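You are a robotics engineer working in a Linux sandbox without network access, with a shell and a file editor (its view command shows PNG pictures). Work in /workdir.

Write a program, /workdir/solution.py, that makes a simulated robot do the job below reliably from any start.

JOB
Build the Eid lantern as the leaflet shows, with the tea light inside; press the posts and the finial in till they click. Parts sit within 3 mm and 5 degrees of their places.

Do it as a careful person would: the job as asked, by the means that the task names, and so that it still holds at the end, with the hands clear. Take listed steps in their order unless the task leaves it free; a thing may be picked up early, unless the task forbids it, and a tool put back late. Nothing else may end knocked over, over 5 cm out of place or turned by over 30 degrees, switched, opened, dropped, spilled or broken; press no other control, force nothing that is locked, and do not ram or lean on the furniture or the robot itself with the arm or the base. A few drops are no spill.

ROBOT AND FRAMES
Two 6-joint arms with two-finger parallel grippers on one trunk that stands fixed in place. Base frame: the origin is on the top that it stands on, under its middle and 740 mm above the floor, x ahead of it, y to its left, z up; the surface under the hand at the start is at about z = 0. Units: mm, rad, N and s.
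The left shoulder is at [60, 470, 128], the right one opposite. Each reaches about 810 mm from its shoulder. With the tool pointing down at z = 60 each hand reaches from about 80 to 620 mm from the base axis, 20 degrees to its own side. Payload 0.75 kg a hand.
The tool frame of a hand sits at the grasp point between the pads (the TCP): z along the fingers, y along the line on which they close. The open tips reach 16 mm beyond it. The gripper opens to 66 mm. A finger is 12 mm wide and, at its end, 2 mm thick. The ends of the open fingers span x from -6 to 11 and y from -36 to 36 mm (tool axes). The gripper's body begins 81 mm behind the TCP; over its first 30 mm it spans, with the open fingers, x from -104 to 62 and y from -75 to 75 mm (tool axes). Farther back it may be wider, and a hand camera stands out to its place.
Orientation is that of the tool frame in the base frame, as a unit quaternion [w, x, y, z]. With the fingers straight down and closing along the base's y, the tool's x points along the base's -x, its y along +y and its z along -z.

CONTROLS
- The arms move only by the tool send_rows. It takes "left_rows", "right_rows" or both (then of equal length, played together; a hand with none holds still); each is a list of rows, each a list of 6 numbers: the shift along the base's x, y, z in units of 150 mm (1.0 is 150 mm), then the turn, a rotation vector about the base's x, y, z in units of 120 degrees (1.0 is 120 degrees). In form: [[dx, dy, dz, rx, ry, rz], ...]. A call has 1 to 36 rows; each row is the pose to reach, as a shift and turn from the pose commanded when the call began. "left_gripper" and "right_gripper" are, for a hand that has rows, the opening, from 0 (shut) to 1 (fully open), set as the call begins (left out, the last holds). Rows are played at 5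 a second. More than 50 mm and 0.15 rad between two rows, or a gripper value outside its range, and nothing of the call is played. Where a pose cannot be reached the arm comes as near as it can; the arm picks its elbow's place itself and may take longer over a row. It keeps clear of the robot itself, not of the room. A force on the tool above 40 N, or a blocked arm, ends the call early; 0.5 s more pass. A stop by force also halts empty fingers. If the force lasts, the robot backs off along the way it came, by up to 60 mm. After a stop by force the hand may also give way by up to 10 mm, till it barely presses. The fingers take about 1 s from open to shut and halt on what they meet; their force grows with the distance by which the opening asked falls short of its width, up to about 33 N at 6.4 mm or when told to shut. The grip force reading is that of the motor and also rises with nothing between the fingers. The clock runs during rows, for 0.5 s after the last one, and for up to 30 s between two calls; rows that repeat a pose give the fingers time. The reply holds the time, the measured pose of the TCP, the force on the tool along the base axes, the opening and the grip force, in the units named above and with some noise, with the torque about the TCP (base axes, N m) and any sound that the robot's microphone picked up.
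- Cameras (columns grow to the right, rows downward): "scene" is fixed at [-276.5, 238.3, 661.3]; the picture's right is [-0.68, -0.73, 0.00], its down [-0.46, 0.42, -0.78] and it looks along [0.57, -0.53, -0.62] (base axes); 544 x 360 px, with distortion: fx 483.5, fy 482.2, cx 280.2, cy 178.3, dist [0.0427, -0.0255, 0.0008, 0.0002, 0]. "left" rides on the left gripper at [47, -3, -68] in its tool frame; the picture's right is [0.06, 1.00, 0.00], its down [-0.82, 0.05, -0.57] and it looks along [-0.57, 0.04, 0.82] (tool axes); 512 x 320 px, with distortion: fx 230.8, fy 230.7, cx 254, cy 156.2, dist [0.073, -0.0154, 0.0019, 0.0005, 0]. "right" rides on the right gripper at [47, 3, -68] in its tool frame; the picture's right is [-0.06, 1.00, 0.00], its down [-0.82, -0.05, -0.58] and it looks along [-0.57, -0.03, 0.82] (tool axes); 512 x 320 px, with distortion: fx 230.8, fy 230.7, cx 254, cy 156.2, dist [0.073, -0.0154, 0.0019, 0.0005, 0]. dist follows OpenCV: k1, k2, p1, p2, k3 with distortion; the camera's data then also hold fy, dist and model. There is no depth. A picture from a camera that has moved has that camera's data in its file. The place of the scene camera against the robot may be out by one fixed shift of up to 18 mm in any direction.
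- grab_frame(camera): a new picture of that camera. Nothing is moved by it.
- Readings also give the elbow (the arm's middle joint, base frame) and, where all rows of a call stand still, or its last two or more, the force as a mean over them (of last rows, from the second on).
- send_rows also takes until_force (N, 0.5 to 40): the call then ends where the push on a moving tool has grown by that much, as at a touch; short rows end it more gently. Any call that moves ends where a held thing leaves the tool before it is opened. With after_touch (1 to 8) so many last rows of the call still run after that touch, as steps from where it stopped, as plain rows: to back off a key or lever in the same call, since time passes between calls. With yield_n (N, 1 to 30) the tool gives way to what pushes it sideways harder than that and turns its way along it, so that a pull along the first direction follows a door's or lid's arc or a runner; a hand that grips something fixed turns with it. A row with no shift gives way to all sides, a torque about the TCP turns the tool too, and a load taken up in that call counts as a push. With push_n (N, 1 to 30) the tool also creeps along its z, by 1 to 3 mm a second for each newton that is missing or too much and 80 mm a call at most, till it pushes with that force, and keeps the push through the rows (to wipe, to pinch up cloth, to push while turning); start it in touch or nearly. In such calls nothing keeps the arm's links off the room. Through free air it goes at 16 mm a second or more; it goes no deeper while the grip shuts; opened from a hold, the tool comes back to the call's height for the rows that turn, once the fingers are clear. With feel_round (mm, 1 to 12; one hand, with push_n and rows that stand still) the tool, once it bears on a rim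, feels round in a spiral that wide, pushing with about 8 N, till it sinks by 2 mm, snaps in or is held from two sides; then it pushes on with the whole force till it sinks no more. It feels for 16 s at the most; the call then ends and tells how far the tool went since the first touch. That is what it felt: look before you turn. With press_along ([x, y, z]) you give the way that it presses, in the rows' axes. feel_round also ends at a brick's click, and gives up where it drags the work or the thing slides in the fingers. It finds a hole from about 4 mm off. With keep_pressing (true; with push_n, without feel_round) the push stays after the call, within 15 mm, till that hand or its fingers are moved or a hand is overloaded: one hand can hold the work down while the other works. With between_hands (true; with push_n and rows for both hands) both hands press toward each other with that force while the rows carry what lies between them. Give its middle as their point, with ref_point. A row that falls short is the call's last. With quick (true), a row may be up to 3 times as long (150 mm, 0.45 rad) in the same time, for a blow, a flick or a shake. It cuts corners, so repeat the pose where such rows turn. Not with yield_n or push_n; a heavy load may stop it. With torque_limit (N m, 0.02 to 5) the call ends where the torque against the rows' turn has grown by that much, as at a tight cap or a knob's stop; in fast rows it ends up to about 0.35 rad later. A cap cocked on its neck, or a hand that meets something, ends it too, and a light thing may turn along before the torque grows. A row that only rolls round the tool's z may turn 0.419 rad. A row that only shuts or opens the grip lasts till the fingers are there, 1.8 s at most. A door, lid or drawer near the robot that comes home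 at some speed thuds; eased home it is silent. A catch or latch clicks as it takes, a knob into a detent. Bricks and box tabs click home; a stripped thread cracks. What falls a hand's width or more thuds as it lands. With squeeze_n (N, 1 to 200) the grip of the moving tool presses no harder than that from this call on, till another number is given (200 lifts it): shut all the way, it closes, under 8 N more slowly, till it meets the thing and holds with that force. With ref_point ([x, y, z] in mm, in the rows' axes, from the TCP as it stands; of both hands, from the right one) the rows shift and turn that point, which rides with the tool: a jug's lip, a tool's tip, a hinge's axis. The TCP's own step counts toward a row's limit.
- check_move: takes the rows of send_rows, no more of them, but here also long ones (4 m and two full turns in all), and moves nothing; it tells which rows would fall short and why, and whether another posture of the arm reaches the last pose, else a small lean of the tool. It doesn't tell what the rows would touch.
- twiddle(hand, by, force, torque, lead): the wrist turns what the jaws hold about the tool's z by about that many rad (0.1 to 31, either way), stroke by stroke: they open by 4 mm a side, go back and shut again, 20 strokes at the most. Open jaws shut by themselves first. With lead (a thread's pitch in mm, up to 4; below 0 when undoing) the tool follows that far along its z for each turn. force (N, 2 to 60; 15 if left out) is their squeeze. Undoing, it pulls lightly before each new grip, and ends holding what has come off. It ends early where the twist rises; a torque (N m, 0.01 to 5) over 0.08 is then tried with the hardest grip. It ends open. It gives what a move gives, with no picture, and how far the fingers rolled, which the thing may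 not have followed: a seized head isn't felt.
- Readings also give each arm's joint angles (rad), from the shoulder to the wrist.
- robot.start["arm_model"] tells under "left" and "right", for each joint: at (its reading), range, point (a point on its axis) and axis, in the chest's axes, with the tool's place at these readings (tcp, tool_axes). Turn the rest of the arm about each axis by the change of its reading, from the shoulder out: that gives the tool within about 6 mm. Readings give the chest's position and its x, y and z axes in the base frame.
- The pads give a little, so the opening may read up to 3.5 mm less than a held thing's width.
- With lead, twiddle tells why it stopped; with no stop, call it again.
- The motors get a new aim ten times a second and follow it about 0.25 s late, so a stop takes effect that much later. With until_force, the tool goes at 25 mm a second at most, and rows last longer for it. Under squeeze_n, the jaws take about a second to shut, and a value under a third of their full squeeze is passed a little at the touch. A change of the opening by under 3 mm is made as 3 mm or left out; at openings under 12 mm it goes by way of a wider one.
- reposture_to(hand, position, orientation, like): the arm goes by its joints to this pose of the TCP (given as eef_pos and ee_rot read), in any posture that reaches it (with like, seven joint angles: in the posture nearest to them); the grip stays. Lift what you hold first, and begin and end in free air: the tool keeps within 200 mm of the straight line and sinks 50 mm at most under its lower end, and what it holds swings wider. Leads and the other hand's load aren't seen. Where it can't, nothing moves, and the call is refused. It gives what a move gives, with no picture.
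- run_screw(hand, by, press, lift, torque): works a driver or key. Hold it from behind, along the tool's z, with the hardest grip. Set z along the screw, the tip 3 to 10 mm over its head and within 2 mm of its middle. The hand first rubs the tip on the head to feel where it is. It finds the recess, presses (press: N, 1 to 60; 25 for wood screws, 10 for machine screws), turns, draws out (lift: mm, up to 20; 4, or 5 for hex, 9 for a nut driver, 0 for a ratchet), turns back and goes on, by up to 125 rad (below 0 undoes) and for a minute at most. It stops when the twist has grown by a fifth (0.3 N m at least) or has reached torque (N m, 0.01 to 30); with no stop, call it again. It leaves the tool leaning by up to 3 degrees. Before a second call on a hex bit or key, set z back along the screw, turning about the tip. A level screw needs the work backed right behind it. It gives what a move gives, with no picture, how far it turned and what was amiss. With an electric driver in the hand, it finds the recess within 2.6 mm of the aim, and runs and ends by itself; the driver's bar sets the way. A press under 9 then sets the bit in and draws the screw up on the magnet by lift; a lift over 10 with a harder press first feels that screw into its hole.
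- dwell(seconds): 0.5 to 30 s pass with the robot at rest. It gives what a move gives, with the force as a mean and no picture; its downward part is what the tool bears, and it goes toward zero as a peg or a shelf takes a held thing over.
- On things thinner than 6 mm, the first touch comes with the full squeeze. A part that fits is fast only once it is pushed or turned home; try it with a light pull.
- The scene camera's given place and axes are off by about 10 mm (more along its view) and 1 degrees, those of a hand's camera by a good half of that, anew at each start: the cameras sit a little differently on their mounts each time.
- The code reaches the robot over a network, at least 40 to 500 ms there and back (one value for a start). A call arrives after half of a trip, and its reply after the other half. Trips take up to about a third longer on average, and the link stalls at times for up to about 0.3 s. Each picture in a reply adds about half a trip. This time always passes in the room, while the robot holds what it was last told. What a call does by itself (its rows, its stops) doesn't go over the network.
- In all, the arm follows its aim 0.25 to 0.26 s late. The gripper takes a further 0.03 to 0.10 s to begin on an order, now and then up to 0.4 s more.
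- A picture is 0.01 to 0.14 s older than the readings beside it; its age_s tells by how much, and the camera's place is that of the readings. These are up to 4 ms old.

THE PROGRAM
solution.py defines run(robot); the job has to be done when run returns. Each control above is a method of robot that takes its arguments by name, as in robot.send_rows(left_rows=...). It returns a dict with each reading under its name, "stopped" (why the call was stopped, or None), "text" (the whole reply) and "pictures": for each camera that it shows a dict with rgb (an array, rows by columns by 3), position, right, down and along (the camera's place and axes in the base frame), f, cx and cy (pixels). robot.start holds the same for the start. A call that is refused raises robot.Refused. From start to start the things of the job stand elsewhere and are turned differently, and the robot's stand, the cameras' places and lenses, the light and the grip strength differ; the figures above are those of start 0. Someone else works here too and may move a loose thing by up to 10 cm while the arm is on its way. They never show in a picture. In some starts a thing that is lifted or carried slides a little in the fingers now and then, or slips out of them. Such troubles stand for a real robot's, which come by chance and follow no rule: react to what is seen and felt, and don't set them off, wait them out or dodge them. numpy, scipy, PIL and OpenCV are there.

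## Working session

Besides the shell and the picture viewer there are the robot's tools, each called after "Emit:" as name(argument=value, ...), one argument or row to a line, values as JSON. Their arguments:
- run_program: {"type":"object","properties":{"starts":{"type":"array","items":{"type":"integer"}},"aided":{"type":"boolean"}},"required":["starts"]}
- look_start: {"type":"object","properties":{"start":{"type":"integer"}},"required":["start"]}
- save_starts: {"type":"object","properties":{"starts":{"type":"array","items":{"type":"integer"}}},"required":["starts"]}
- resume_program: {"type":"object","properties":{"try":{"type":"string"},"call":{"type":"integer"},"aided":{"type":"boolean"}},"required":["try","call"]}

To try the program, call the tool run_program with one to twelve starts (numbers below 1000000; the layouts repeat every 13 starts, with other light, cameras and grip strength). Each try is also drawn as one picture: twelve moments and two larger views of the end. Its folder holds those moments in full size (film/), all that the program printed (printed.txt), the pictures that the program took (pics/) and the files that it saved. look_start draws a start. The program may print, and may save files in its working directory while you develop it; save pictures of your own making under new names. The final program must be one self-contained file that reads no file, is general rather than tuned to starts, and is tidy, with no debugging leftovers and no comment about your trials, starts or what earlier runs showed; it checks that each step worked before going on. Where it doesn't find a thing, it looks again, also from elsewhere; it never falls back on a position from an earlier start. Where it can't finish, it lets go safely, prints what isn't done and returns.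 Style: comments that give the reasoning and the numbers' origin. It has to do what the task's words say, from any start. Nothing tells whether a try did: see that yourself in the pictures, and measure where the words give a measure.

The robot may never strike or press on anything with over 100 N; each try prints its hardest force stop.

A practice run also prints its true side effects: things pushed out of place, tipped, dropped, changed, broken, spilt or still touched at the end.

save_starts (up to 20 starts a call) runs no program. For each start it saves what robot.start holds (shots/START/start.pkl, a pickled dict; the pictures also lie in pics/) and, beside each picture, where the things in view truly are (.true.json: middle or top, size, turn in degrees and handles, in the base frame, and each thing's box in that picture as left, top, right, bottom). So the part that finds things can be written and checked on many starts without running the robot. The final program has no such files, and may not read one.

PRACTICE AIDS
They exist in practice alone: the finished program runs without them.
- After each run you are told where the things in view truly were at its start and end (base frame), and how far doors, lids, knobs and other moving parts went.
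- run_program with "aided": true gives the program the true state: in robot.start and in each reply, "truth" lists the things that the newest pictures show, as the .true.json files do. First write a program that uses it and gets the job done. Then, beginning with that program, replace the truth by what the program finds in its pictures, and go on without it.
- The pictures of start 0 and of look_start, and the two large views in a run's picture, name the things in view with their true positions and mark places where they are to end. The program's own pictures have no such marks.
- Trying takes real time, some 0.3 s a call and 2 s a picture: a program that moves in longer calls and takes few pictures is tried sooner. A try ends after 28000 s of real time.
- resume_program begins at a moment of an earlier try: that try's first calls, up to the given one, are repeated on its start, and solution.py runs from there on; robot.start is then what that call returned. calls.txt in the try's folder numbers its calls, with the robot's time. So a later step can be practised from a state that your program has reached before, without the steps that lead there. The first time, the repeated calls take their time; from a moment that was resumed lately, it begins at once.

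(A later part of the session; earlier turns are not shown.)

```bash
cd /workdir; cat src/c_shapes.py src/d_arm.py
```

```text
# ---------------------------------------------------------------- the things (mm, measured in close-up pictures)

def finger_shape(side):
    """One finger in the tool frame, with its tip's inner face on y = 0: a wedge and its wide root."""
    def points(*p):
        return np.array(p, float) * (1, side, 1)
    near, far, outer = points((9.1, -0.2, 12.9), (-0.8, -0.2, 12.9), (9.1, 1.6, 12.9))
    outer_back, far_back = points((18.6, 22.6, -35), (-18.3, 4.7, -35))
    shape = Shape().line(outer, outer_back, (1, 0, -0.3), -side * Y, "black")
    shape.line(far, far_back, (0, -side, -0.3), X, "black").line(near, far, (0, -side, -0.3), -Z, "black")
    shape.solid(points((9, 0, 12.8), (-0.7, 0, 12.8), (9, 1.5, 12.8), (-0.7, 1.5, 12.8),
                       (19.5, 5.3, -40), (19.5, 24.6, -40), (-30, 8.3, -68), (-30, 34, -68)))
    return shape.solid(points(*[(x, y, z) for x, z in ((19.5, -40), (25, -44), (27, -54), (22, -66), (0, -66))
                                for y in (6, 27)]))


FINGERS = [(side, finger_shape(side)) for side in (1, -1)]
FINGERTIP = np.array([4.2, 0, 12.9])
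# The gripper's body as the task gives it, a wider part behind it up to the wrist, and the camera.
HAND = (Shape().solid(square(83, -81, 75, (-21, 0)) + square(83, -111, 75, (-21, 0)))
        .solid(square(90, -111, 80, (-20, 0)) + square(60, -230, 60))
        .solid(square(25, -52, 25, (50, 0)) + square(25, -111, 25, (50, 0))))


def fingers_in(picture, camera_in_tool, opening, wanted=False):
    return [(picture, shape, inv(camera_in_tool) @ shift(y=side * opening / 2), wanted) for side, shape in FINGERS]


def find_mount(pictures, nominal):
    """The camera's true place on the hand, from the outline of the fully open fingers.

    A fit that begins too far off settles on each finger's long edge alone, which is 55 % of the outline. So it
    is begun from ever farther places (mm, camera axes) till both fingers are met all round."""
    def scene(x):
        return [item for p in pictures for item in fingers_in(p, nominal @ nudge(x), 66.0, True)]
    cov = np.diag(np.square([4, 4, 9] + [0.5 * DEG] * 3))
    places = itertools.product((0, -7, 7), (0, -6, 6, -12, 12), (0, -12, 12, -24, 24))
    for place in sorted(places, key=lambda p: np.linalg.norm(np.divide(p, (4, 4, 9)))):
        fit = Fit(scene, cov, [*place, 0, 0, 0], 30)
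        if np.reshape(list(fit.found.values()), (-1, len(FINGERS))).mean(0).min() > 0.75:
            return nominal @ nudge(fit.x)
    raise Trouble("the hand's camera does not show the fingers")


BASE_TOP, BOARD_TOP = 18.0, 8.0
SOCKETS = [shift(42 * sx, 42 * sy, BASE_TOP) for sx, sy in ((1, 1), (1, -1), (-1, 1), (-1, -1))]
POST_LENGTH, PEG_LENGTH = 100.0, 12.0
POST_TOP = BASE_TOP + POST_LENGTH
PANEL_WIDTH, PANEL_HEIGHT, PANEL_THICKNESS = 75.0, 97.0, 2.0
TEA_LIGHT_HEIGHT, RING_HEIGHT = 16.0, 4.0
COLLAR_TOP, EAVE_DEPTH, FINIAL_PEG = 62.0, 7.0, 9.8
RACK_DEPTH = 13.0
RACK_POSTS = [shift(x, y, 21) for y in (-40, -95) for x in (28, -28)]
RACK_PANELS = [shift(0, y, 8) for y in (12, 46, 80, 114)]


def base_shape():
    shape = Shape().stack([square(57, 0), square(57, BASE_TOP)], [None, "green", "green"])
    for socket in SOCKETS:
        mouth = apply(socket, square(7.1, 0))
        for a, b in zip(mouth, np.roll(mouth, -1, 0)):
            shape.line(a, b, Z, np.cross(unit(b - a), Z), "green")
    top = BASE_TOP + RING_HEIGHT
    ring = [circle(23.1, BASE_TOP), circle(23.1, top), circle(19.8, top), circle(19.8, BASE_TOP)]
    shape.stack(ring, [None, "gold", "gold", "gold", None], hides=False)
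    shape.patch("green", np.vstack([border(square(52, BASE_TOP)), circle(31, BASE_TOP)]))
    shape.patch("green", border(square(66, BASE_TOP / 2)), -1)
    return shape.patch("gold", circle(21.5, top), 0.7).patch("gold", circle(8, top), -0.5).lying(90 * DEG)


def post_shape():
    """16 mm square with a groove 3 wide and 4 deep in each face; the origin is at its shoulder."""
    face = np.array([(7.9, -7.9, 0), (7.9, -1.5, 0), (4, -1.5, 0), (4, 1.5, 0), (7.9, 1.5, 0)])
    outline = np.vstack([apply(turn(Z * k * np.pi / 2), face) for k in range(4)])
    shape = Shape(0.65).stack([outline, outline + POST_LENGTH * Z], ["gold"] * 3, hides=False)
    for half, at in [(4, (0, 0))] + [(3.2, (4.7 * sx, 4.7 * sy)) for sx in (1, -1) for sy in (1, -1)]:
        shape.solid(square(half, 0, at=at) + square(half, POST_LENGTH, at=at))
    return shape.solid(square(6.5, -PEG_LENGTH) + square(6.5, 0))


def rack_shape():
    """A felt board with two wooden blocks, one for the posts and one for the panels."""
    shape = Shape().stack([square(62.5, z, 135) for z in (0, 7.7)], [None, "wood", "felt"])
    blocks = [(44.8, (0, -67.5)), (63.9, (0, 63))]
    for half, at in blocks:
        shape.stack([square(45.9, z, half, at) for z in (7.7, 21)], ["wood"] * 3)
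    shape.patch("felt", np.vstack([border(square(55, 7.7, 129)), border(square(40, 7.7, 8, (0, -122)))]))
    shape.patch("felt", border(square(71, 4, 143)), -1)
    shape.patch("felt", np.vstack([border(square(36, 21, half - 9, at)) for half, at in blocks]), -1)
    return shape.patch("gold", np.vstack([apply(at, square(4, 50)) for at in RACK_POSTS]), 0.3)


def board_shape():
    """The felt board on which the small parts came, with a wooden holder."""
    shape = Shape(0.4).stack([square(75, z, 115) for z in (0, BOARD_TOP)], [None, "wood", "felt"])
    shape.stack([square(17.5, z, at=(40, -85)) for z in (BOARD_TOP, 20)], ["wood"] * 3)
    shape.patch("felt", border(square(69, BOARD_TOP, 109))).patch("felt", border(square(83, 4, 123)), -1)
    return shape.patch("felt", border(square(10, 20, at=(40, -85))), -0.3)


def panel_shape(colour):
    """Printed on both faces (x across, z up from its foot), with white cut edges."""
    low, high = (square(PANEL_WIDTH / 2, z, PANEL_THICKNESS / 2) for z in (0, PANEL_HEIGHT))
    walls = [([low[i], low[(i + 1) % 4], high[(i + 1) % 4], high[i]], ("card" if i % 2 else colour))
             for i in range(4)]
    return Shape(0.3, 7.0).mesh(walls + [(low[::-1], "card"), (high, "card")], True).solid(low + high)


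def tea_light_shape():
    top = TEA_LIGHT_HEIGHT
    shape = Shape().stack([circle(19, 0), circle(19, top)], ["white"] * 3, creases=True)
    flame = [circle(r, z, 12) for r, z in ((2.5, top), (4.4, 22), (4.2, 27), (0.7, 35.7))]
    shape.stack(flame, [None, "gold", "gold", "gold", None])
    shape.patch("white", np.vstack([circle(11, top), circle(15, top)])).patch("white", circle(29, top / 2), -1)
    return shape.patch("gold", circle(1.5, 25, 4), 0.3).lying(0)


def roof_shape():
    """A green pyramid with a gold collar round the finial's hole. Its gold eave fits over the posts
    like a lid, with 1.5 mm of play."""
    shape = Shape().stack([square(57, 0), square(57, 11), square(53.1, 11), square(15.5, 42.5)],
                          [None, "gold", "gold", "green", None], creases=True)
    collar = [circle(14.1, 42.5), circle(14.1, COLLAR_TOP), circle(4.2, COLLAR_TOP), circle(4.2, 52)]
    shape.stack(collar, ["green", "gold", "gold", "any", None], hides=False, creases=True)
    shape.solid(np.vstack(collar[:2]))
    shape.patch("gold", circle(9, COLLAR_TOP)).patch("gold", border(square(55, 11)), 0.5)
    return shape.patch("green", border(square(46, 17))).patch("green", border(square(64, 11)), -1).lying(90 * DEG)


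def finial_shape():
    """A round-tipped peg under a barrel, and on it a crescent in the x-z plane; the origin is at its shoulder."""
    profile = ((1.5, -9.8), (3.2, -8.4), (4, -6), (4, 0), (9, 0), (9, 13.5), (3, 16.5))
    shape = Shape(0.45).stack([circle(r, z, 20) for r, z in profile], ["gold"] * 7 + [None])
    outer = [(11.7 * np.sin(a), 28 - 11.7 * np.cos(a)) for a in np.linspace(-126, 126, 17) * DEG]
    inner = [(9 * np.sin(a), 32.8 - 9 * np.cos(a)) for a in np.linspace(-103, 103, 17) * DEG]
    # Each ring is one cut across the crescent, from horn to horn.
    cuts = [[(xo, -1.5, zo), (xo, 1.5, zo), (xi, 1.5, zi), (xi, -1.5, zi)] for (xo, zo), (xi, zi) in zip(outer, inner)]
    shape.stack(cuts, ["gold"] * 18)
    # It lies with its crescent level, toward +x and 2 degrees down.
    shape.patch("gold", [(x, y, 13) for x in (2, 7, 12) for y in (-5, 0, 5)] + [(19, y, 10) for y in (-4, 0, 4)])
    shape.patch("gold", [(x, y, 10) for x in (-5, 24, 29) for y in ((0,) if x < 0 else (-9.5, 9.5))], 0.3)
    shape.patch("gold", border(square(32, 8, 18, (12, 0))), -1.5)
    level = pose(np.array([Y, Z, X]).T, (0, 0, 9.4))
    # After a fall the crescent may also stand on its rim, 6 degrees up.
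    rest, on_rim = level @ turn(X * 2 * DEG), level @ turn(X * -6 * DEG) @ turn(Z * 90 * DEG)
    about_face = flat(22, 0, np.pi)
    return shape.lying(2 * np.pi, rest, [about_face @ rest, on_rim, about_face @ on_rim])


BASE, POST, RACK, TEA_LIGHT = base_shape(), post_shape(), rack_shape(), tea_light_shape()
BOARD, ROOF, FINIAL = board_shape(), roof_shape(), finial_shape()
PANELS = {colour: panel_shape(colour) for colour in ("purple", "green")}


# ---------------------------------------------------------------- the arm

class Trouble(Exception):
    """A step did not work; the text says what was seen or felt."""


class Lost(Exception):
    """A part has left the fingers, or is not seen where it was put."""


    """A thing is not found from any view, so there is no use in trying on."""


def about_z(angle):
    c, s = np.cos(angle), np.sin(angle)
    return np.array([[c, -s, 0], [s, c, 0], [0, 0, 1]])


def about_y(angle):
    c, s = np.cos(angle), np.sin(angle)
    return np.array([[c, 0, s], [0, 1, 0], [-s, 0, c]])


def aimed(heading, lean=0.0, roll=0.0):
    """Fingers down, the camera looking toward `heading`; `lean` swings the tips that way, `roll` sideways."""
    return pose(about_z(heading)) @ turn(X * roll) @ pose(about_y(np.pi - lean))


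def eased(rows):
    """Shares of a way for about that many full-speed rows, starting and ending gently."""
    n = int(np.ceil(rows))
    weights = np.ones(max(n, 1)) if n < 3 else np.r_[0.3, 0.7, np.ones(n - 2), 0.7, 0.3]
    return np.cumsum(weights) / weights.sum()


class Arm:
    """One arm: waist, shoulder, elbow, forearm roll, wrist pitch and wrist roll, all 0 when it points up.

    Poses handed in and out are true ones: the readings corrected by `errors`, which the pictures teach.
    """

    # A joint comes to rest off its aim by droop and by friction against the way it came, each with a
    # part that grows with the joint's load. These are first guesses (rad); every free move refines them.
    LAG = np.array([[0, -6, 0, 0], [3, 3, 13, -13], [0, 0, 9, -7], [-1, -2, 0, 0], [2, -3, 0, 0], [0, -4, 0, 0]]) * 1e-3
    LAG_SPREAD = np.array([3, 3, 5, 4]) * 1e-3
    LAG_SCATTER = 2.5e-3
    # N m per rad, from pressing on the table.
    STIFFNESS = np.array([43, 265, 227, 78, 37, 10.4])
    # Joint zero errors (6), sag of joints 2 to 5 under their load (4), the hand's seat (6).
    ERROR_SPREAD = np.r_[0.2 * DEG, [1.5 * DEG] * 2, [3 * DEG] * 3, [0.6 * DEG] * 4, 1.5, 1.5, 2.5, [0.3 * DEG] * 3]

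    def __init__(self, robot, side):
        self.robot, self.side = robot, side
        model = robot.start["arm_model"][side]
        _, shoulder, _, elbow, _, wrist, _ = np.array(model["point"])
        self.shoulder = shoulder + robot.start["chest position"]
        self.upper, self.fore = np.linalg.norm(elbow - shoulder), np.linalg.norm(wrist - elbow)
        self.hand = np.linalg.norm(model["tcp"] - wrist)
        outward = unit((wrist - shoulder) * (1, 1, 0))
        self.crook = np.arctan2((elbow - shoulder) @ outward, (elbow - shoulder)[2]) - model["at"][1]
        # Kept 0.08 rad off the stops, and off the straight elbow, where the arm loses its way out.
        self.limits = np.delete(model["range"], 2, 0) + (0.08, -0.08)
        self.limits[2, 0] = 0.5
        self.errors = np.zeros(len(self.ERROR_SPREAD))
        self.lag, self.lag_cov = self.LAG.copy(), np.tile(np.diag(self.LAG_SPREAD ** 2), (6, 1, 1))
        self.way = np.zeros(6)
        self._take(robot.start)
        self.aim = self.q.copy()
        self.gains, self.mount, self._mounts = 1.0, None, []
        self.clicks, self.stopped, self.holding, self.adrift = 0, None, 0, True

    # ---- kinematics

    def frames(self, q):
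        """The read pose of the tool, the joints' axes and a point on each."""
        waist = about_z(q[0])
        elbow = self.shoulder + waist @ about_y(q[1] + self.crook)[:, 2] * self.upper
        forearm = waist @ about_y(q[1] + q[2])
        wrist = elbow + forearm[:, 2] * self.fore
        rolled = forearm @ about_z(q[3])
        R = rolled @ about_y(q[4]) @ about_z(q[5])
        axes = np.array([Z, waist[:, 1], waist[:, 1], forearm[:, 2], rolled[:, 1], R[:, 2]])
        points = np.array([self.shoulder, self.shoulder, elbow, wrist, wrist, wrist])
        return pose(R, wrist + R[:, 2] * self.hand), axes, points

    def load(self, q):
        """The weight's torque on each joint, as the lever of the hand's middle over 300 mm."""
        T, axes, points = self.frames(q)
        arms = T[:3, 3] - 100 * T[:3, 2] - points
        return (axes[:, 1] * arms[:, 0] - axes[:, 0] * arms[:, 1]) / 300 * (0, 1, 1, 1, 1, 0)

    def inverse(self, T):
        """The joints for a read pose, with the wrist bent the way that it is; None if out of reach."""
        x, y, z = T[:3, 3] - T[:3, 2] * self.hand - self.shoulder
        span, a, b = np.linalg.norm((x, y, z)), self.upper, self.fore
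        if not abs(a - b) < span < a + b:
            return None
        waist, slant = np.arctan2(y, x), np.arctan2(np.hypot(x, y), z)
        shoulder = slant - np.arccos((a * a + span * span - b * b) / (2 * a * span)) - self.crook
        forearm = slant + np.arccos((b * b + span * span - a * a) / (2 * b * span))
        W = (about_z(waist) @ about_y(forearm)).T @ T[:3, :3]
        s = np.copysign(1, self.posture[5])
        return np.array([waist, shoulder, forearm - shoulder, np.arctan2(s * W[1, 2], s * W[0, 2]),
                         s * tilt_of(W), np.arctan2(s * W[2, 1], -s * W[2, 0])])

    def tool(self, q=None, errors=None):
        """The true pose of the tool."""
        q, errors = self.q if q is None else q, self.errors if errors is None else errors
        return self.frames(q + errors[:6] + np.r_[0, errors[6:10], 0] * self.load(q))[0] @ nudge(errors[10:])

    def joints_for(self, T, near=None):
        """The readings at which the tool is truly at T; None if the arm can't get there."""
        q = self.q if near is None else near
        for _ in range(4):
            q = self.inverse(T @ inv(self.tool(q)) @ self.frames(q)[0])
            if q is None:
                return None
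        # With the wrist nearly straight, its two rolling joints would have to swing wildly.
        return q if ((q > self.limits[:, 0]) & (q < self.limits[:, 1])).all() and abs(q[4]) > 0.3 else None

    # ---- moving

    def _take(self, reply):
        w, x, y, z = reply[self.side + "_ee_rot"]
        self.read = pose(Rotation.from_quat([x, y, z, w]).as_matrix(), reply[self.side + "_eef_pos"])
        self.posture = [float(angle) for angle in reply[self.side + "_joint angles"]]
        self.q = self.inverse(self.read)
        self.opening = reply[self.side + "_opening"]
        self.force = np.array(reply.get(self.side + "_mean force", reply[self.side + "_ft_force"]))

    def wake(self):
        """Rows count from the commanded pose, which is unknown at the start and after a stop. One small
        absolute move, in free air, makes it known. Where that is refused, the lag learns the offset."""
        T = shift(z=10) @ self.read
        if self.adrift and self.inverse(T) is not None:
            x, y, z, w = Rotation.from_matrix(T[:3, :3]).as_quat()
            with contextlib.suppress(self.robot.Refused):
                self._take(self.robot.reposture_to(hand=self.side, position=T[:3, 3].tolist(),
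                                                   orientation=[w, x, y, z], like=self.posture))
                self.aim, self.way = self.inverse(T), np.zeros(6)
        self.adrift = False

    def send(self, aims, opening=None, **options):
        """Play joint aims as rows. Returns False if the robot ended the call early."""
        if opening is not None:
            options[self.side + "_gripper"] = float(np.clip(opening / 66, 0, 1))
            self.holding = 0
        aims = self._filled(aims)
        for first in range(0, len(aims), 36):
            begin, chunk = self.frames(self.aim)[0], aims[first:first + 36]
            rows = [(gap(begin, self.frames(aim)[0]) / np.repeat([150, 120 * DEG], 3)).tolist() for aim in chunk]
            try:
                reply = self.robot.send_rows(**{self.side + "_rows": rows}, **options)
            except self.robot.Refused as refusal:
                raise Trouble(f"a move was refused ({refusal})")
            self._take(reply)
            heard = reply["text"].partition("heard")[2]
            self.clicks += heard.count("snap") + heard.count("click") - heard.count("pop")
            self.stopped = reply["stopped"] or ("out of reach" if "out of reach" in reply["text"] else None)
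            self.aim = np.array(chunk[-1])
            if self.stopped:
                self.aim, self.way, self.adrift = self.q.copy(), np.zeros(6), True
            if self.opening < self.holding / 3:
                self.holding = 0
                raise Lost("the part has left the fingers")
            if self.stopped:
                return False
        return True

    def _filled(self, aims):
        """Put rows in between where two aims are farther apart than a row may be (50 mm, 0.15 rad)."""
        rows, last = [], self.aim
        for aim in aims:
            step = gap(self.frames(last)[0], self.frames(aim)[0])
            shares = np.linalg.norm(step[:3]) / 46, np.linalg.norm(step[3:]) / 0.14, abs(aim - last).max() / 0.2
            n = int(max(shares)) + 1
            rows += [last + (aim - last) * k / n for k in range(1, n + 1)]
            last = aim
        return rows

    def _terms(self, q, way):
        load = self.load(q)
        return np.c_[np.ones(6), way, load, way * abs(load)]

    def lag_at(self, q, way):
        return (self.lag * self._terms(q, way)).sum(1)

    def follow(self, path, opening=None, free=True):
        """Lead the joints through `path`, each aim ahead by what that joint needs in its direction."""
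        aims, last, way, run = [], self.q, self.way.copy(), np.zeros(6)
        for q in path:
            # A joint is turned round only for 1.5 mrad or more; less is lost in the scatter.
            going = (np.abs(q - last) > 1.5e-3) | ((q - last) * way > 0)
            now = np.where(going, np.sign(q - last), way)
            run = np.where(now == way, run, 0) + going * np.abs(q - last)
            way, last = now, np.where(going, q, last)
            aims.append(last - self.lag_at(last, way))
        self.way = way
        if not self.send(aims + aims[-1:], opening):
            return False
        terms = self._terms(self.q, way)
        surprise = self.q - self.aim - self.lag_at(self.q, way)
        for j in np.flatnonzero((run > 0.015) & (np.abs(surprise) < 0.02) & (free and not self.adrift)):
            gain = self.lag_cov[j] @ terms[j] / (terms[j] @ self.lag_cov[j] @ terms[j] + self.LAG_SCATTER ** 2)
            self.lag[j] += gain * surprise[j]
            self.lag_cov[j] += 0.002 * np.diag(self.LAG_SPREAD ** 2) - np.outer(gain, terms[j] @ self.lag_cov[j])
        return True

    def arc_to(self, goal, speed=45.0, start=None):
        """The joints along a way to the joints `goal`, all turning at once, at up to `speed` mm a row."""
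        start = self.q if start is None else start
        probe = [self.frames(start + (goal - start) * s)[0] for s in np.linspace(0, 1, 9)]
        steps = np.array([gap(a, b) for a, b in zip(probe, probe[1:])])
        shifts, turns = np.linalg.norm(steps[:, :3], axis=1), np.linalg.norm(steps[:, 3:], axis=1)
        return [start + (goal - start) * s for s in eased(8 * max(shifts.max() / speed, turns.max() / 0.135))]

    def line_to(self, T, speed=20.0, start=None):
        """The joints along a straight way to T; None if the arm can't keep to it."""
        path = [self.q if start is None else start]
        here = self.tool(path[0])
        step = gap(here, T)
        for s in eased(max(np.linalg.norm(step[:3]) / speed, np.linalg.norm(step[3:]) / 0.1)):
            path.append(self.joints_for(moved(here, step * s), path[-1]))
            if path[-1] is None:
                return None
        return path[1:]

    def straight(self, T, speed=20.0, opening=None, free=True):
        path = self.line_to(T, speed)
        if path is None:
            raise Trouble(f"the hand cannot reach {T[:3, 3].round()}")
        return self.follow(path, opening, free)

    def inch(self, down, aside=(0, 0), rows=1):
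        """A small step down, and as far aside as shoulder and elbow can go without turning round.

        Turns of the commanded pose arrive in lumps of about 10 mrad and a joint that turns round is
        uncertain by a millimetre, while a plain shift with loaded joints is followed to 0.4 mm."""
        command = self.frames(self.aim)[0]
        outward = about_z(self.q[0])[:, 0]
        across = np.cross(Z, outward)
        aside = np.r_[aside, 0]

        def change(step):
            return self.inverse(shift(*step) @ command) - self.aim
        sinking, reaching = change(-Z * down)[1:3], change(outward * (aside @ outward))[1:3]
        share = min([1.0] + [-0.9 * s / r for s, r in zip(sinking, reaching) if s * r < 0])
        step = -Z * down + outward * (aside @ outward) * share
        sideways = aside @ across
        if abs(sideways) > 0.25:
            way = self.way.copy()
            way[0] = np.sign(sideways)
            slack = abs(self.q - self.aim - self.lag_at(self.q, way))[0] if way[0] != self.way[0] else 0
            radius = (command[:3, 3] - self.shoulder) @ outward
            step, self.way = step + across * (sideways + 0.8 * way[0] * slack * radius), way
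        return self.send([self.aim + change(step * k / rows) for k in range(1, rows + 1)] + [self.aim + change(step)])

    def funnel(self, point, goal, step=3.0, give=2.5):
        """Sink till `point` (tool frame) is at `goal`, steering on the way; returns whether it got there.

        Free steps come out a quarter short at worst, and their force varies by 3 N. So it counts as held up
        once the force has grown by 7 N, or by 2 N with the steps short by `give` mm more."""
        missing, behind, least = goal - apply(self.tool(), point), 0, self.force[2]
        for _ in range(int(-missing[2] / (0.75 * step)) + 5):
            down = min(step, -missing[2])
            if down < 0.6:
                return True
            if not self.inch(down, 0.9 * missing[:2], 1 + int(down / 5)):
                break
            before, missing = missing[2], goal - apply(self.tool(), point)
            behind, least = max(behind + 0.75 * down - (missing[2] - before), 0), min(least, self.force[2])
            if self.force[2] - least > (2 if behind > give else 7):
                break
        return False

    def push(self, point, newtons):
        """Press straight down through `point` (tool frame). A shift of the command would also push
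        sideways, so each joint is aimed past its reading by just the torque that the force needs."""
        _, axes, points = self.frames(self.q)
        torque = np.cross(axes, apply(self.read, point) - points) @ (-Z * newtons) / 1000
        self.way = np.where(np.abs(torque) > 0.05 * newtons, np.sign(torque), 0)
        aim = self.q - self.lag_at(self.q, self.way) + torque / self.STIFFNESS
        return self.send([(self.aim + aim) / 2, aim, aim, aim])

    def relax(self, ramp=2):
        """Take the force off without moving: each aim goes to the middle of its joint's slack."""
        self.way = np.zeros(6)
        aim = self.q - self.lag_at(self.q, self.way)
        return self.send(list(np.linspace(self.aim, aim, ramp + 1)[1:]) + [aim])

    def grip(self, opening):
        """The fingers take a second from open to shut, and may begin half a second late."""
        self.send([self.aim] * (3 + int(5 * abs(opening - self.opening) / 66)), opening)
        self.holding = 0 if opening else self.opening

    # ---- seeing

    def look(self):
        """A picture from this hand, with the joints at which it was taken."""
        picture = Picture(self.robot.grab_frame(camera=self.side)["pictures"][self.side], self.gains)
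        # The camera's pose is given with more digits than the tool's, so it tells the joints better.
        self._mounts.append(six(inv(self.read) @ picture.read))
        self.nominal_mount = nudge(np.mean(self._mounts, 0))
        self.q = picture.q = self.inverse(picture.read @ inv(self.nominal_mount))
        picture.opening = self.opening
        return picture

    def camera(self, picture, errors=None):
        return self.tool(picture.q, errors) @ self.mount
```

```bash
cd /workdir; cat src/e_world.py src/f_eyes.py
```

```text
# ---------------------------------------------------------------- where things are

class Thing:
    """A shape with its pose on what carries it: the table (None), another thing, or the arm."""

    def __init__(self, name, shape, slot):
        self.name, self.shape, self.slot = name, shape, slot
        self.pose, self.on = None, None

    def root(self):
        return self.on.root() if isinstance(self.on, Thing) else self


class World:
    """The things' poses and the arm's errors, with one covariance for all (an extended Kalman filter).

    Every picture so improves both, and most of all the place of a held part against its target."""

    def __init__(self, arm):
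        self.arm, self.things = arm, []
        self.cov = np.diag(arm.ERROR_SPREAD ** 2)
        self.last_q = arm.q

    def add(self, name, shape):
        thing = Thing(name, shape, len(self.cov) + np.arange(6))
        self.cov = np.pad(self.cov, (0, 6))
        self.things.append(thing)
        return thing

    def put(self, thing, T, spread, on=None):
        """Start afresh with a thing."""
        thing.pose, thing.on = T, on
        self.cov[thing.slot] = 0
        self.cov[:, thing.slot] = 0
        self.doubt(thing, spread)

    def doubt(self, thing, spread):
        """Let a thing have shifted and turned by so much: a held one in the tool's frame, any other in
        its own. If that lies on its side, its y is taken to be up, however it has rolled."""
        effect, axes = np.eye(6), thing.pose[:3, :3]
        if thing.on is self.arm:
            effect[:3, 3:] = np.cross(np.eye(3), thing.pose[:3, 3]).T
        else:
            lying = np.array([np.cross(Z, axes[:, 2]), Z, axes[:, 2]]).T
            effect[:3, :3] = effect[3:, 3:] = axes if abs(axes[2, 2]) > 0.5 else lying
        self.cov[np.ix_(thing.slot, thing.slot)] += effect * np.square(spread) @ effect.T

    def where(self, thing):
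        carrier = np.eye(4) if thing.on is None else self.arm.tool() if thing.on is self.arm else self.where(thing.on)
        return carrier @ thing.pose

    def known(self, thing):
        return thing.pose is not None and (thing.on in (None, self.arm) or self.known(thing.on))

    def fit(self, picture, wanted, reach=20.0):
        """Fit the wanted things to a picture, changing nothing yet."""
        arm = self.arm
        free = list(dict.fromkeys(list(wanted) + [t.root() for t in wanted]))
        shown = list(wanted) + [t for t in self.things if self.known(t) and t not in wanted]
        slots = np.concatenate([np.arange(len(arm.errors))] + [t.slot for t in free])
        part = {t: slice(len(arm.errors) + 6 * k, len(arm.errors) + 6 * k + 6) for k, t in enumerate(free)}
        fingers = fingers_in(picture, arm.mount, picture.opening)

        def scene(x):
            to_camera = {arm: inv(arm.mount), None: inv(arm.camera(picture, arm.errors + x[:len(arm.errors)]))}

            def place(t):
                if t not in to_camera:
                    to_camera[t] = place(t.on) @ (moved(t.pose, x[part[t]]) if t in part else t.pose)
                return to_camera[t]
            return [(picture, t.shape, place(t), t in wanted) for t in shown] + fingers

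        # What the error model leaves out grows with the way that the joints have come since the last fit.
        cov = self.cov.copy()
        way = np.linalg.norm(picture.q - self.last_q)
        seat = np.arange(len(arm.errors) - 6, len(arm.errors))
        cov[seat, seat] += np.repeat([0.4, 0.08 * DEG], 3) ** 2 * min(way + 0.02, 1.5)
        fit = Fit(scene, cov[np.ix_(slots, slots)], reach=reach)
        fit.picture, fit.slots, fit.before = picture, slots, cov
        fit.shares = {t: fit.found[i] for i, t in enumerate(wanted)}
        fit.counts = {t: fit.count[i] for i, t in enumerate(wanted)}
        fit.shows = lambda t: fit.counts[t] >= 12 and fit.shares[t] > t.shape.least_share
        return fit

    def keep(self, fit):
        """Take a fit over. What was not in it follows as far as its errors go together with those that were."""
        inner = fit.before[np.ix_(fit.slots, fit.slots)]
        gain = np.linalg.solve(inner, fit.before[fit.slots]).T
        change = gain @ fit.x
        cov = fit.before - gain @ (inner - fit.cov) @ gain.T
        self.cov, self.last_q = (cov + cov.T) / 2, fit.picture.q
        self.arm.errors = self.arm.errors + change[:len(self.arm.errors)]
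        for thing in self.things:
            if thing.pose is not None:
                thing.pose = moved(thing.pose, change[thing.slot])


class Plan:
    """The table from above, put together from pictures: colour maps at any height on a 2.5 mm grid."""

    CELL = 2.5

    def __init__(self, arm, pictures, low, high, held=None):
        self.low = np.array(low, float)
        self.xy = np.stack(np.meshgrid(*[np.arange(a, b, self.CELL) for a, b in zip(low, high)]), -1)
        self.views, self._maps = [], {}
        for picture in pictures:
            free = np.ones(picture.rgb.shape[:2], np.float32)
            in_view = [item[1:3] for item in fingers_in(picture, arm.mount, picture.opening)]
            for shape, T in in_view + ([(held.shape, inv(arm.mount) @ held.pose)] if held else []):
                for _, corners in shape.solids:
                    ends = apply(T, corners)
                    lines = np.vstack([np.linspace(a, ends, 12).reshape(-1, 3) for a in ends])
                    outline = picture.project(lines[lines[:, 2] > 6]).clip(-2000, 2000)
                    cv2.fillConvexPoly(free, cv2.convexHull(outline.astype(np.int32)), 0)
            self.views.append((picture, inv(arm.camera(picture)), cv2.erode(free, np.ones((7, 7)))))

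    def colour(self, colour, z):
        """The mean likeness to a colour at height z, and where any picture shows that level."""
        if (colour, z) not in self._maps:
            total = weight = 0
            for picture, to_camera, free in self.views:
                points = apply(to_camera, np.dstack([self.xy, np.full(self.xy.shape[:2], z)]))
                pixels = picture.project(points)
                # Steep views count most, since tall things hide least in them.
                steep = (inv(to_camera)[2, 3] - z) / np.linalg.norm(points, axis=2)
                shows = picture.sample(pixels, free) * picture.inside(pixels, 1) * (points[..., 2] > 20) * steep ** 6
                total, weight = total + shows * picture.sample(pixels, picture.map(colour)), weight + shows
            self._maps[colour, z] = (total / np.maximum(weight, 1e-6)).astype(np.float32), weight > 0.01
        return self._maps[colour, z]

    def sweep(self, shape, floor=0.0, allowed=True, most=4):
        """The best places for a shape by its colour patches, as (score up to 1, place), the best first."""
        reach = max(np.abs(points[:, :2]).max() for _, points, _ in shape.patches) * 1.45
        half = int(reach / self.CELL) + 1
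        yaws = np.linspace(0, shape.repeats, int(shape.repeats * min(reach, 130) / 8) + 1, endpoint=False)
        best, best_yaw = np.full(self.xy.shape[:2], -9.0), np.zeros(self.xy.shape[:2])
        for yaw in yaws:
            score = 0
            for colour, points, weight in shape.patches:
                like, seen = self.colour(colour, points[0, 2] + floor)
                cells = np.round(apply(turn(Z * yaw), points)[:, :2] / self.CELL).astype(int) + half
                kernel = np.zeros((2 * half + 1,) * 2, np.float32)
                np.add.at(kernel, (cells[:, 1], cells[:, 0]), weight / len(cells))
                # What no picture shows neither speaks for a place nor against it.
                score = score + cv2.filter2D(np.where(seen, like, np.float32(0.3)), -1, kernel)
            best_yaw, best = np.where(score > best, yaw, best_yaw), np.maximum(best, score)
        best = np.where(allowed, best / sum(max(weight, 0) for _, _, weight in shape.patches), -9)
        places = []
        for _ in range(most):
            cell = np.unravel_index(best.argmax(), best.shape)
            places.append((best[cell], flat(*self.xy[cell], best_yaw[cell], floor)))
            best[np.linalg.norm(self.xy - self.xy[cell], axis=2) < 30] = -9
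        return places


# ---------------------------------------------------------------- finding things and getting about

def spread(shifts, degrees):
    return np.r_[shifts, np.array(degrees) * DEG]


def raised(T, height):
    return shift(z=height) @ T


def backed(T, height):
    """Raised within the plane between the fingers, so that a rolled hand passes what lies between them."""
    up = Z - T[2, 1] * T[:3, 1]
    return shift(*up * height / up[2]) @ T


class Bench:
    """The right arm at the table: what it knows of the things, how it finds them, and how it gets about."""

    AREA = ((20, -680), (640, 200))
    # (x, y, z, heading, lean): together these show the whole area from above.
    VIEWS = [(300, -400, 280, 0, -20), (150, -220, 280, 0, -20), (270, -220, 280, 0, -20),
             (380, -220, 270, 0, -15), (290, -100, 260, 60, -10)]
    MORE_VIEWS = [(220, -330, 290, 90, -15), (330, -300, 280, -90, -15), (300, -540, 270, 0, -15),
                  (200, -60, 260, 90, -5), (400, -120, 240, 30, 0)]
    TRUNK_RADIUS = 45
    ON_TABLE = spread([15, 15, 0.05], [0.01, 0.01, 6])

    def __init__(self, robot):
        self.robot, self.arm = robot, Arm(robot, "right")
        self.world = world = World(self.arm)
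        self.base, self.rack = world.add("base", BASE), world.add("rack", RACK)
        self.posts = [world.add("post", POST) for _ in RACK_POSTS]
        self.panels = [world.add("panel", PANELS["green"]) for _ in RACK_PANELS]
        self.tea_light, self.roof = world.add("tea light", TEA_LIGHT), world.add("roof", ROOF)
        self.finial, self.board = world.add("finial", FINIAL), world.add("board", BOARD)
        # How far off a sweep may leave each of them. The small ones may be on the board or half on it.
        self.sweep_spread = {self.base: self.ON_TABLE, self.rack: self.ON_TABLE, self.board: self.ON_TABLE,
                             self.tea_light: spread([4, 4, 5], [1.5, 1.5, 0.01]),
                             self.roof: spread([5, 5, 5], [5, 5, 5]), self.finial: spread([4, 5, 4], [1, 15, 12])}
        self.leaflet, self.base_yaw, self.held, self.homes, self.seats = np.zeros((0, 3)), 0.0, None, {}, {}
        # The robot's own trunk, and this arm's column on its foot plate.
        column = [circle(75, z) for z in range(0, 200, 20)] + [circle(r, 20, 48) for r in (80, 100)]
        self.fixtures = np.vstack([np.vstack(column) + self.arm.shoulder * (1, 1, 0)]
                                  + [circle(self.TRUNK_RADIUS, z) for z in range(0, 200, 20)])

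    # ---- finding

    def survey(self):
        arm, world = self.arm, self.world
        other = Arm(self.robot, "left")
        other.follow(other.arc_to(other.joints_for(shift(300, 420, 250) @ aimed(0))), 66)
        pictures = []
        for view in self.VIEWS:
            arm.follow(arm.arc_to(arm.joints_for(self.view_pose(*view))), 66)
            arm.wake()
            pictures.append(arm.look())
        arm.gains = table_gains([picture.rgb for picture in pictures])
        for picture in pictures:
            picture.rgb *= arm.gains.astype(np.float32)
        arm.mount = find_mount(pictures, arm.nominal_mount)
        # Till the base has taught the arm's errors, pictures do not fit together, so each is swept alone.
        if not any(self.find(self.base, [pictures[k]]) for k in (2, 3, 1, 0, 4)):
            self.search(self.base)
        for picture in sorted(pictures, key=lambda p: np.linalg.norm(p.q - world.last_q))[1:]:
            self.study(picture, self.base)
        self.find_leaflet(pictures)
        self.find_wall(pictures)
        for post, T in zip(self.posts, RACK_POSTS):
            world.put(post, T, spread([0.3, 0.3, 0.1], [0.3, 0.3, 1]), self.rack)
        for panel, T in zip(self.panels, RACK_PANELS):
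            world.put(panel, T, spread([0.5, 0.5, 0.1], [2, 0.1, 0.5]), self.rack)
        for thing in (self.rack, self.roof, self.tea_light, self.finial):
            if not self.find(thing, pictures):
                self.search(thing)
        self.find(self.board, pictures)
        self.read_colours(pictures)

    @staticmethod
    def view_pose(x, y, z, heading, lean):
        return shift(x, y, z) @ aimed(heading * DEG, lean * DEG)

    def find_leaflet(self, pictures):
        """The leaflet is the only wide white thing. It leans back by 20 degrees from its foot, 265 mm high."""
        plan = Plan(self.arm, pictures, (380, -620), (720, 200))
        white = cv2.blur((plan.colour("white", 0)[0] > 0.15).astype(np.float32), (20, 20)) > 0.45
        foot = np.array([plan.xy[row, line.argmax()] for row, line in enumerate(white) if line.sum() > 20])
        if len(foot) > 20:
            # Its straight foot is taken from the middle of the rows, where nothing stands before it.
            slope = np.median((foot[20:, 0] - foot[:-20, 0]) / (foot[20:, 1] - foot[:-20, 1]))
            x = np.median(foot[:, 0] - slope * foot[:, 1])
            ends = foot[np.abs(x + slope * foot[:, 1] - foot[:, 0]) < 20, 1]
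            self.leaflet = np.array([(x + slope * y + 0.364 * z, y, z) for z in range(0, 280, 20)
                                     for y in np.arange(ends.min() - 30, ends.max() + 40, 20)]).reshape(-1, 3)

    def find_wall(self, pictures):
        """The room's wall runs along the table's right edge, some 20 mm beyond it."""
        plan = Plan(self.arm, pictures, (100, -800), (400, -500))
        like, seen = plan.colour("table", 0)
        amount = (like * seen).sum(1) / np.maximum(seen.sum(1), 1)
        edge = plan.xy[np.argmax(amount > amount.max() / 2), 0, 1]
        wall = [(x, edge - 20, z) for x in range(0, 700, 25) for z in range(0, 500, 25)]
        self.fixtures = np.vstack([self.fixtures, wall])

    def read_colours(self, pictures):
        """The two panels whose faces show the most purple against green are the purple ones."""
        face = np.array([(x, 0, z) for x in np.linspace(-33, 33, 12) for z in np.linspace(25, 92, 12)])
        purple = np.zeros(len(self.panels))
        for k, panel in enumerate(self.panels):
            seen = []
            for picture in pictures:
                to_camera = inv(self.arm.camera(picture))
                points = apply(to_camera @ self.world.where(panel), face)
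                pixels = picture.project(points)
                shows = picture.inside(pixels) & (points[:, 2] > 20)
                for other in self.panels[:k] + self.panels[k + 1:]:
                    back = inv(to_camera @ self.world.where(other))
                    shows &= ~other.shape.hides(back[:3, 3], apply(back, points), 3)
                seen.append([picture.sample(pixels[None], picture.map(c))[0] @ shows for c in ("purple", "green")])
            amounts = np.sum(seen, 0)
            purple[k] = (amounts[0] + 1) / (amounts.sum() + 2)
        for rank, k in enumerate(np.argsort(-purple)):
            colour = "purple" if rank < 2 else "green"
            self.panels[k].name, self.panels[k].shape = colour + " panel", PANELS[colour]

    def find(self, thing, pictures, on_top=False):
        """Sweep the pictures for a loose thing's colours, and try the best places by its edges.
        It is sought on the table and the board, or with `on_top` on the rack, the base and the like."""
        world, thing.pose, thing.on = self.world, None, None
        plan = Plan(self.arm, pictures, *self.AREA, self.held)
        allowed = np.linalg.norm(plan.xy, axis=2) > self.TRUNK_RADIUS + 10
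        if len(self.leaflet):
            foot = self.leaflet[self.leaflet[:, 2] == 0]
            allowed &= plan.xy[..., 0] < np.interp(plan.xy[..., 1], foot[:, 1], foot[:, 0], np.inf, np.inf)
        for other in (self.base, self.rack) + (() if thing is self.board else (self.roof, self.tea_light)):
            if other.on is None and world.known(other) and not on_top:
                own = (plan.xy - other.pose[:2, 3]) @ other.pose[:2, :2]
                allowed &= (np.abs(own) > other.shape.corners[:, :2].max(0) + 3).any(2)
        floor = BASE_TOP if on_top else 0 if self.sweep_spread[thing] is self.ON_TABLE else BOARD_TOP / 2
        # Under its roof, the base is found by way of that.
        mark, on_thing = (self.roof, self.roof.pose) if self.roof.on is thing else (thing, np.eye(4))
        for score, place in plan.sweep(mark.shape, floor + on_thing[2, 3], allowed):
            # A big thing may be mostly hidden. The finial scores 0.6, and wood, which is nearly gold, a quarter of that.
            if score < (0.3 if thing is self.finial else 0.1):
                break
            tries = []
            for rest in [mark.shape.rest] + mark.shape.mixups:
                T = place @ rest @ inv(on_thing)
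                if thing is self.base:
                    # Of the square's four turns, the one nearest to the last keeps what is built on it in place.
                    T = T @ turn(Z * 90 * DEG * np.round(wrap(self.base_yaw - yaw_of(T)) / (90 * DEG)))
                world.put(thing, T, self.sweep_spread[thing])
                fits = [f for f in (world.fit(p, self.with_load(thing), 10) for p in pictures) if f.shows(mark)]
                # From afar they look much alike, so a mix-up has to fit better by a tenth.
                merit = sum(f.shares[mark] - 0.1 * bool(tries) for f in fits)
                tries.append((merit, T, sorted(fits, key=lambda f: -f.shares[mark] * f.counts[mark])))
            _, thing.pose, fits = max(tries, key=lambda t: t[0])
            if fits:
                world.keep(fits[0])
                for fit in fits[1:3]:
                    self.study(fit.picture, thing)
                return True
        thing.pose = None
        return False

    def search(self, thing):
        """Look for a loose thing: a small one first from here, then any from high up, beginning over and
        round where it was."""
        if thing not in self.sweep_spread:
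            raise Gone(f"the {thing.name} has fallen, and the hand can take it only standing")
        views = self.VIEWS + self.MORE_VIEWS
        if thing.pose is not None:
            x, y = self.world.where(thing)[:2, 3]
            heading = np.arctan2(y - self.arm.shoulder[1], x - self.arm.shoulder[0]) / DEG
            views = sorted(views, key=lambda v: np.hypot(v[0] + 30 - x, v[1] - y))
            views[2:2] = [(x + dx, y + dy, 250, heading, -10) for dx, dy, _ in circle(120, 0, 6)]
        if self.base.pose is not None:
            self.base_yaw = yaw_of(self.base.pose)
        small = self.sweep_spread[thing] is not self.ON_TABLE
        if small and self.find(thing, [self.arm.look()]):
            return
        self.rise(240 - self.arm.tool()[2, 3])
        thing.pose, thing.on = None, None
        pictures = []
        for T in (self.reachable(self.view_pose(*view)) for view in views):
            with contextlib.suppress(Trouble):
                if self.clearance(T, self.obstacles(), 66) > 0:
                    self.travel(T, None if self.held else 66)
                    pictures.append(self.arm.look())
                    if self.find(thing, pictures[-2:]):
                        return
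        if not (small and any(self.find(thing, [picture], True) for picture in pictures)):
            raise Gone(f"the {thing.name} is nowhere to be seen")

    def with_load(self, *things):
        """These things with all that stands on them or that they stand on."""
        return [t for t in self.world.things if t.root() in [thing.root() for thing in things]]

    def study(self, picture, *needed):
        """Learn from a picture about the needed things. Returns those of them that it does not show. Two
        things that stand on one vouch for it, and one of them does if it is merely out of sight."""
        wanted = self.with_load(*needed)
        while wanted:
            fit = self.world.fit(picture, wanted)
            wrong = [t for t in wanted if fit.counts[t] >= 12 and not fit.shows(t)]
            if not wrong:
                self.world.keep(fit)
                shown = [t for t in wanted if fit.shows(t)]
                vouched = [t for t in needed if sum(s.on is t for s in shown) >= (1 if t in wanted else 2)]
                return [t for t in needed if t not in shown + vouched]
            wanted.remove(min(wrong, key=fit.shares.get))
        return list(needed)

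    # ---- getting about

    def obstacles(self, ignore=()):
        things = [t for t in self.world.things if self.world.known(t) and t is not self.held and t not in ignore]
        return np.vstack([self.leaflet, self.fixtures] + [apply(self.world.where(t), t.shape.cloud()) for t in things])

    def clearance(self, T, obstacles, opening=None, load=True):
        """The room between the obstacles and the hand at T, with its fingers and what it holds."""
        opening = self.arm.opening if opening is None else opening
        parts = [(HAND, np.eye(4))] + [(finger, shift(y=side * opening / 2)) for side, finger in FINGERS]
        if self.held and load:
            parts.append((self.held.shape, self.held.pose))
        near = apply(inv(T), obstacles[np.linalg.norm(obstacles - T[:3, 3], axis=1) < 300])
        if apply(T, HAND.corners)[:, 2].min() < BOARD_TOP + 4:
            return -99
        return min(shape.distance(apply(inv(U), near)) for shape, U in parts)

    def reachable(self, T):
        """T, leant away from the shoulder as little as the arm needs, about the foot of what it holds."""
        pivot = (T @ self.held.pose if self.held else T)[:3, 3]
        axis = unit(np.cross(pivot - self.arm.shoulder, Z))
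        for lean in np.arange(0, 46, 3) * DEG:
            leant = shift(*pivot) @ turn(axis * lean) @ shift(*-pivot) @ T
            if self.arm.joints_for(raised(leant, 5)) is not None:
                return leant
        return T

    def rise(self, height):
        """Straight up by so much, or by as much of it as the arm can."""
        for h in np.arange(height, 0, -10):
            path = self.arm.line_to(self.reachable(raised(self.arm.tool(), h)))
            if path:
                self.arm.follow(path)
                self.arm.wake()
                return

    def route(self, T, level, speed):
        """The joints along a way to T: straight up to a height, over in an arc, and straight down."""
        arm = self.arm
        up, down = (self.reachable(raised(U, level - U[2, 3])) if level > U[2, 3] + 10 else None
                    for U in (arm.tool(), T))
        path = [arm.q] if up is None else arm.line_to(up, speed * 0.7)
        over = None if path is None else arm.joints_for(T if down is None else down, path[-1])
        if over is None:
            return None
        last = [] if down is None else arm.line_to(T, speed * 0.7, over)
        return None if last is None else path[up is None:] + arm.arc_to(over, speed, path[-1]) + last

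    def free_route(self, T, opening=None):
        """The lowest route to T that passes 15 mm clear of everything, or as clear as its ends are.
        Failing that, a tighter and slower one, or None."""
        arm = self.arm
        obstacles, here = self.obstacles(), arm.tool()
        width = max(arm.opening, opening or 0)
        ends = min(self.clearance(U, obstacles, width) for U in (here, T))
        for room, speed in ((min(15, ends - 2.5), 45), (min(8, ends - 4), 20), (min(3, ends - 4), 12)):
            for level in np.arange(min(here[2, 3], T[2, 3]), 380, 25):
                path = self.route(T, level, 10)
                if path and all(self.clearance(arm.tool(q), obstacles, width) > room for q in path):
                    return self.route(T, level, speed)
        return None

    def travel(self, T, opening=None):
        path = self.free_route(T, opening)
        if path is None:
            raise Trouble(f"there is no free way to {T[:3, 3].round()}")
        if not self.arm.follow(path, opening):
            raise Trouble(f"the arm was stopped on its way ({self.arm.stopped})")

    def best(self, poses, opening, obstacles, room=4, headroom=25, suits=None):
        """Which of some tool poses is the most upright and least twisted one that has room, can be
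        reached, also from above, and `suits` what is to follow; None if there is none."""
        costs = {}
        for k, T in enumerate(poses):
            q = self.arm.joints_for(T)
            if q is not None and self.arm.joints_for(raised(T, headroom)) is not None:
                costs[k] = 3 * (np.pi - tilt_of(T)) + 0.25 * abs(q[3]) + 0.25 * abs(q[5]) + 2 * (abs(q[4]) < 0.5)
        for k in sorted(costs, key=costs.get):
            if all(self.clearance(raised(poses[k], h), obstacles, opening, False) > room for h in (0, 20, 40, 60)):
                if suits is None or suits(k):
                    return k
        return None
```

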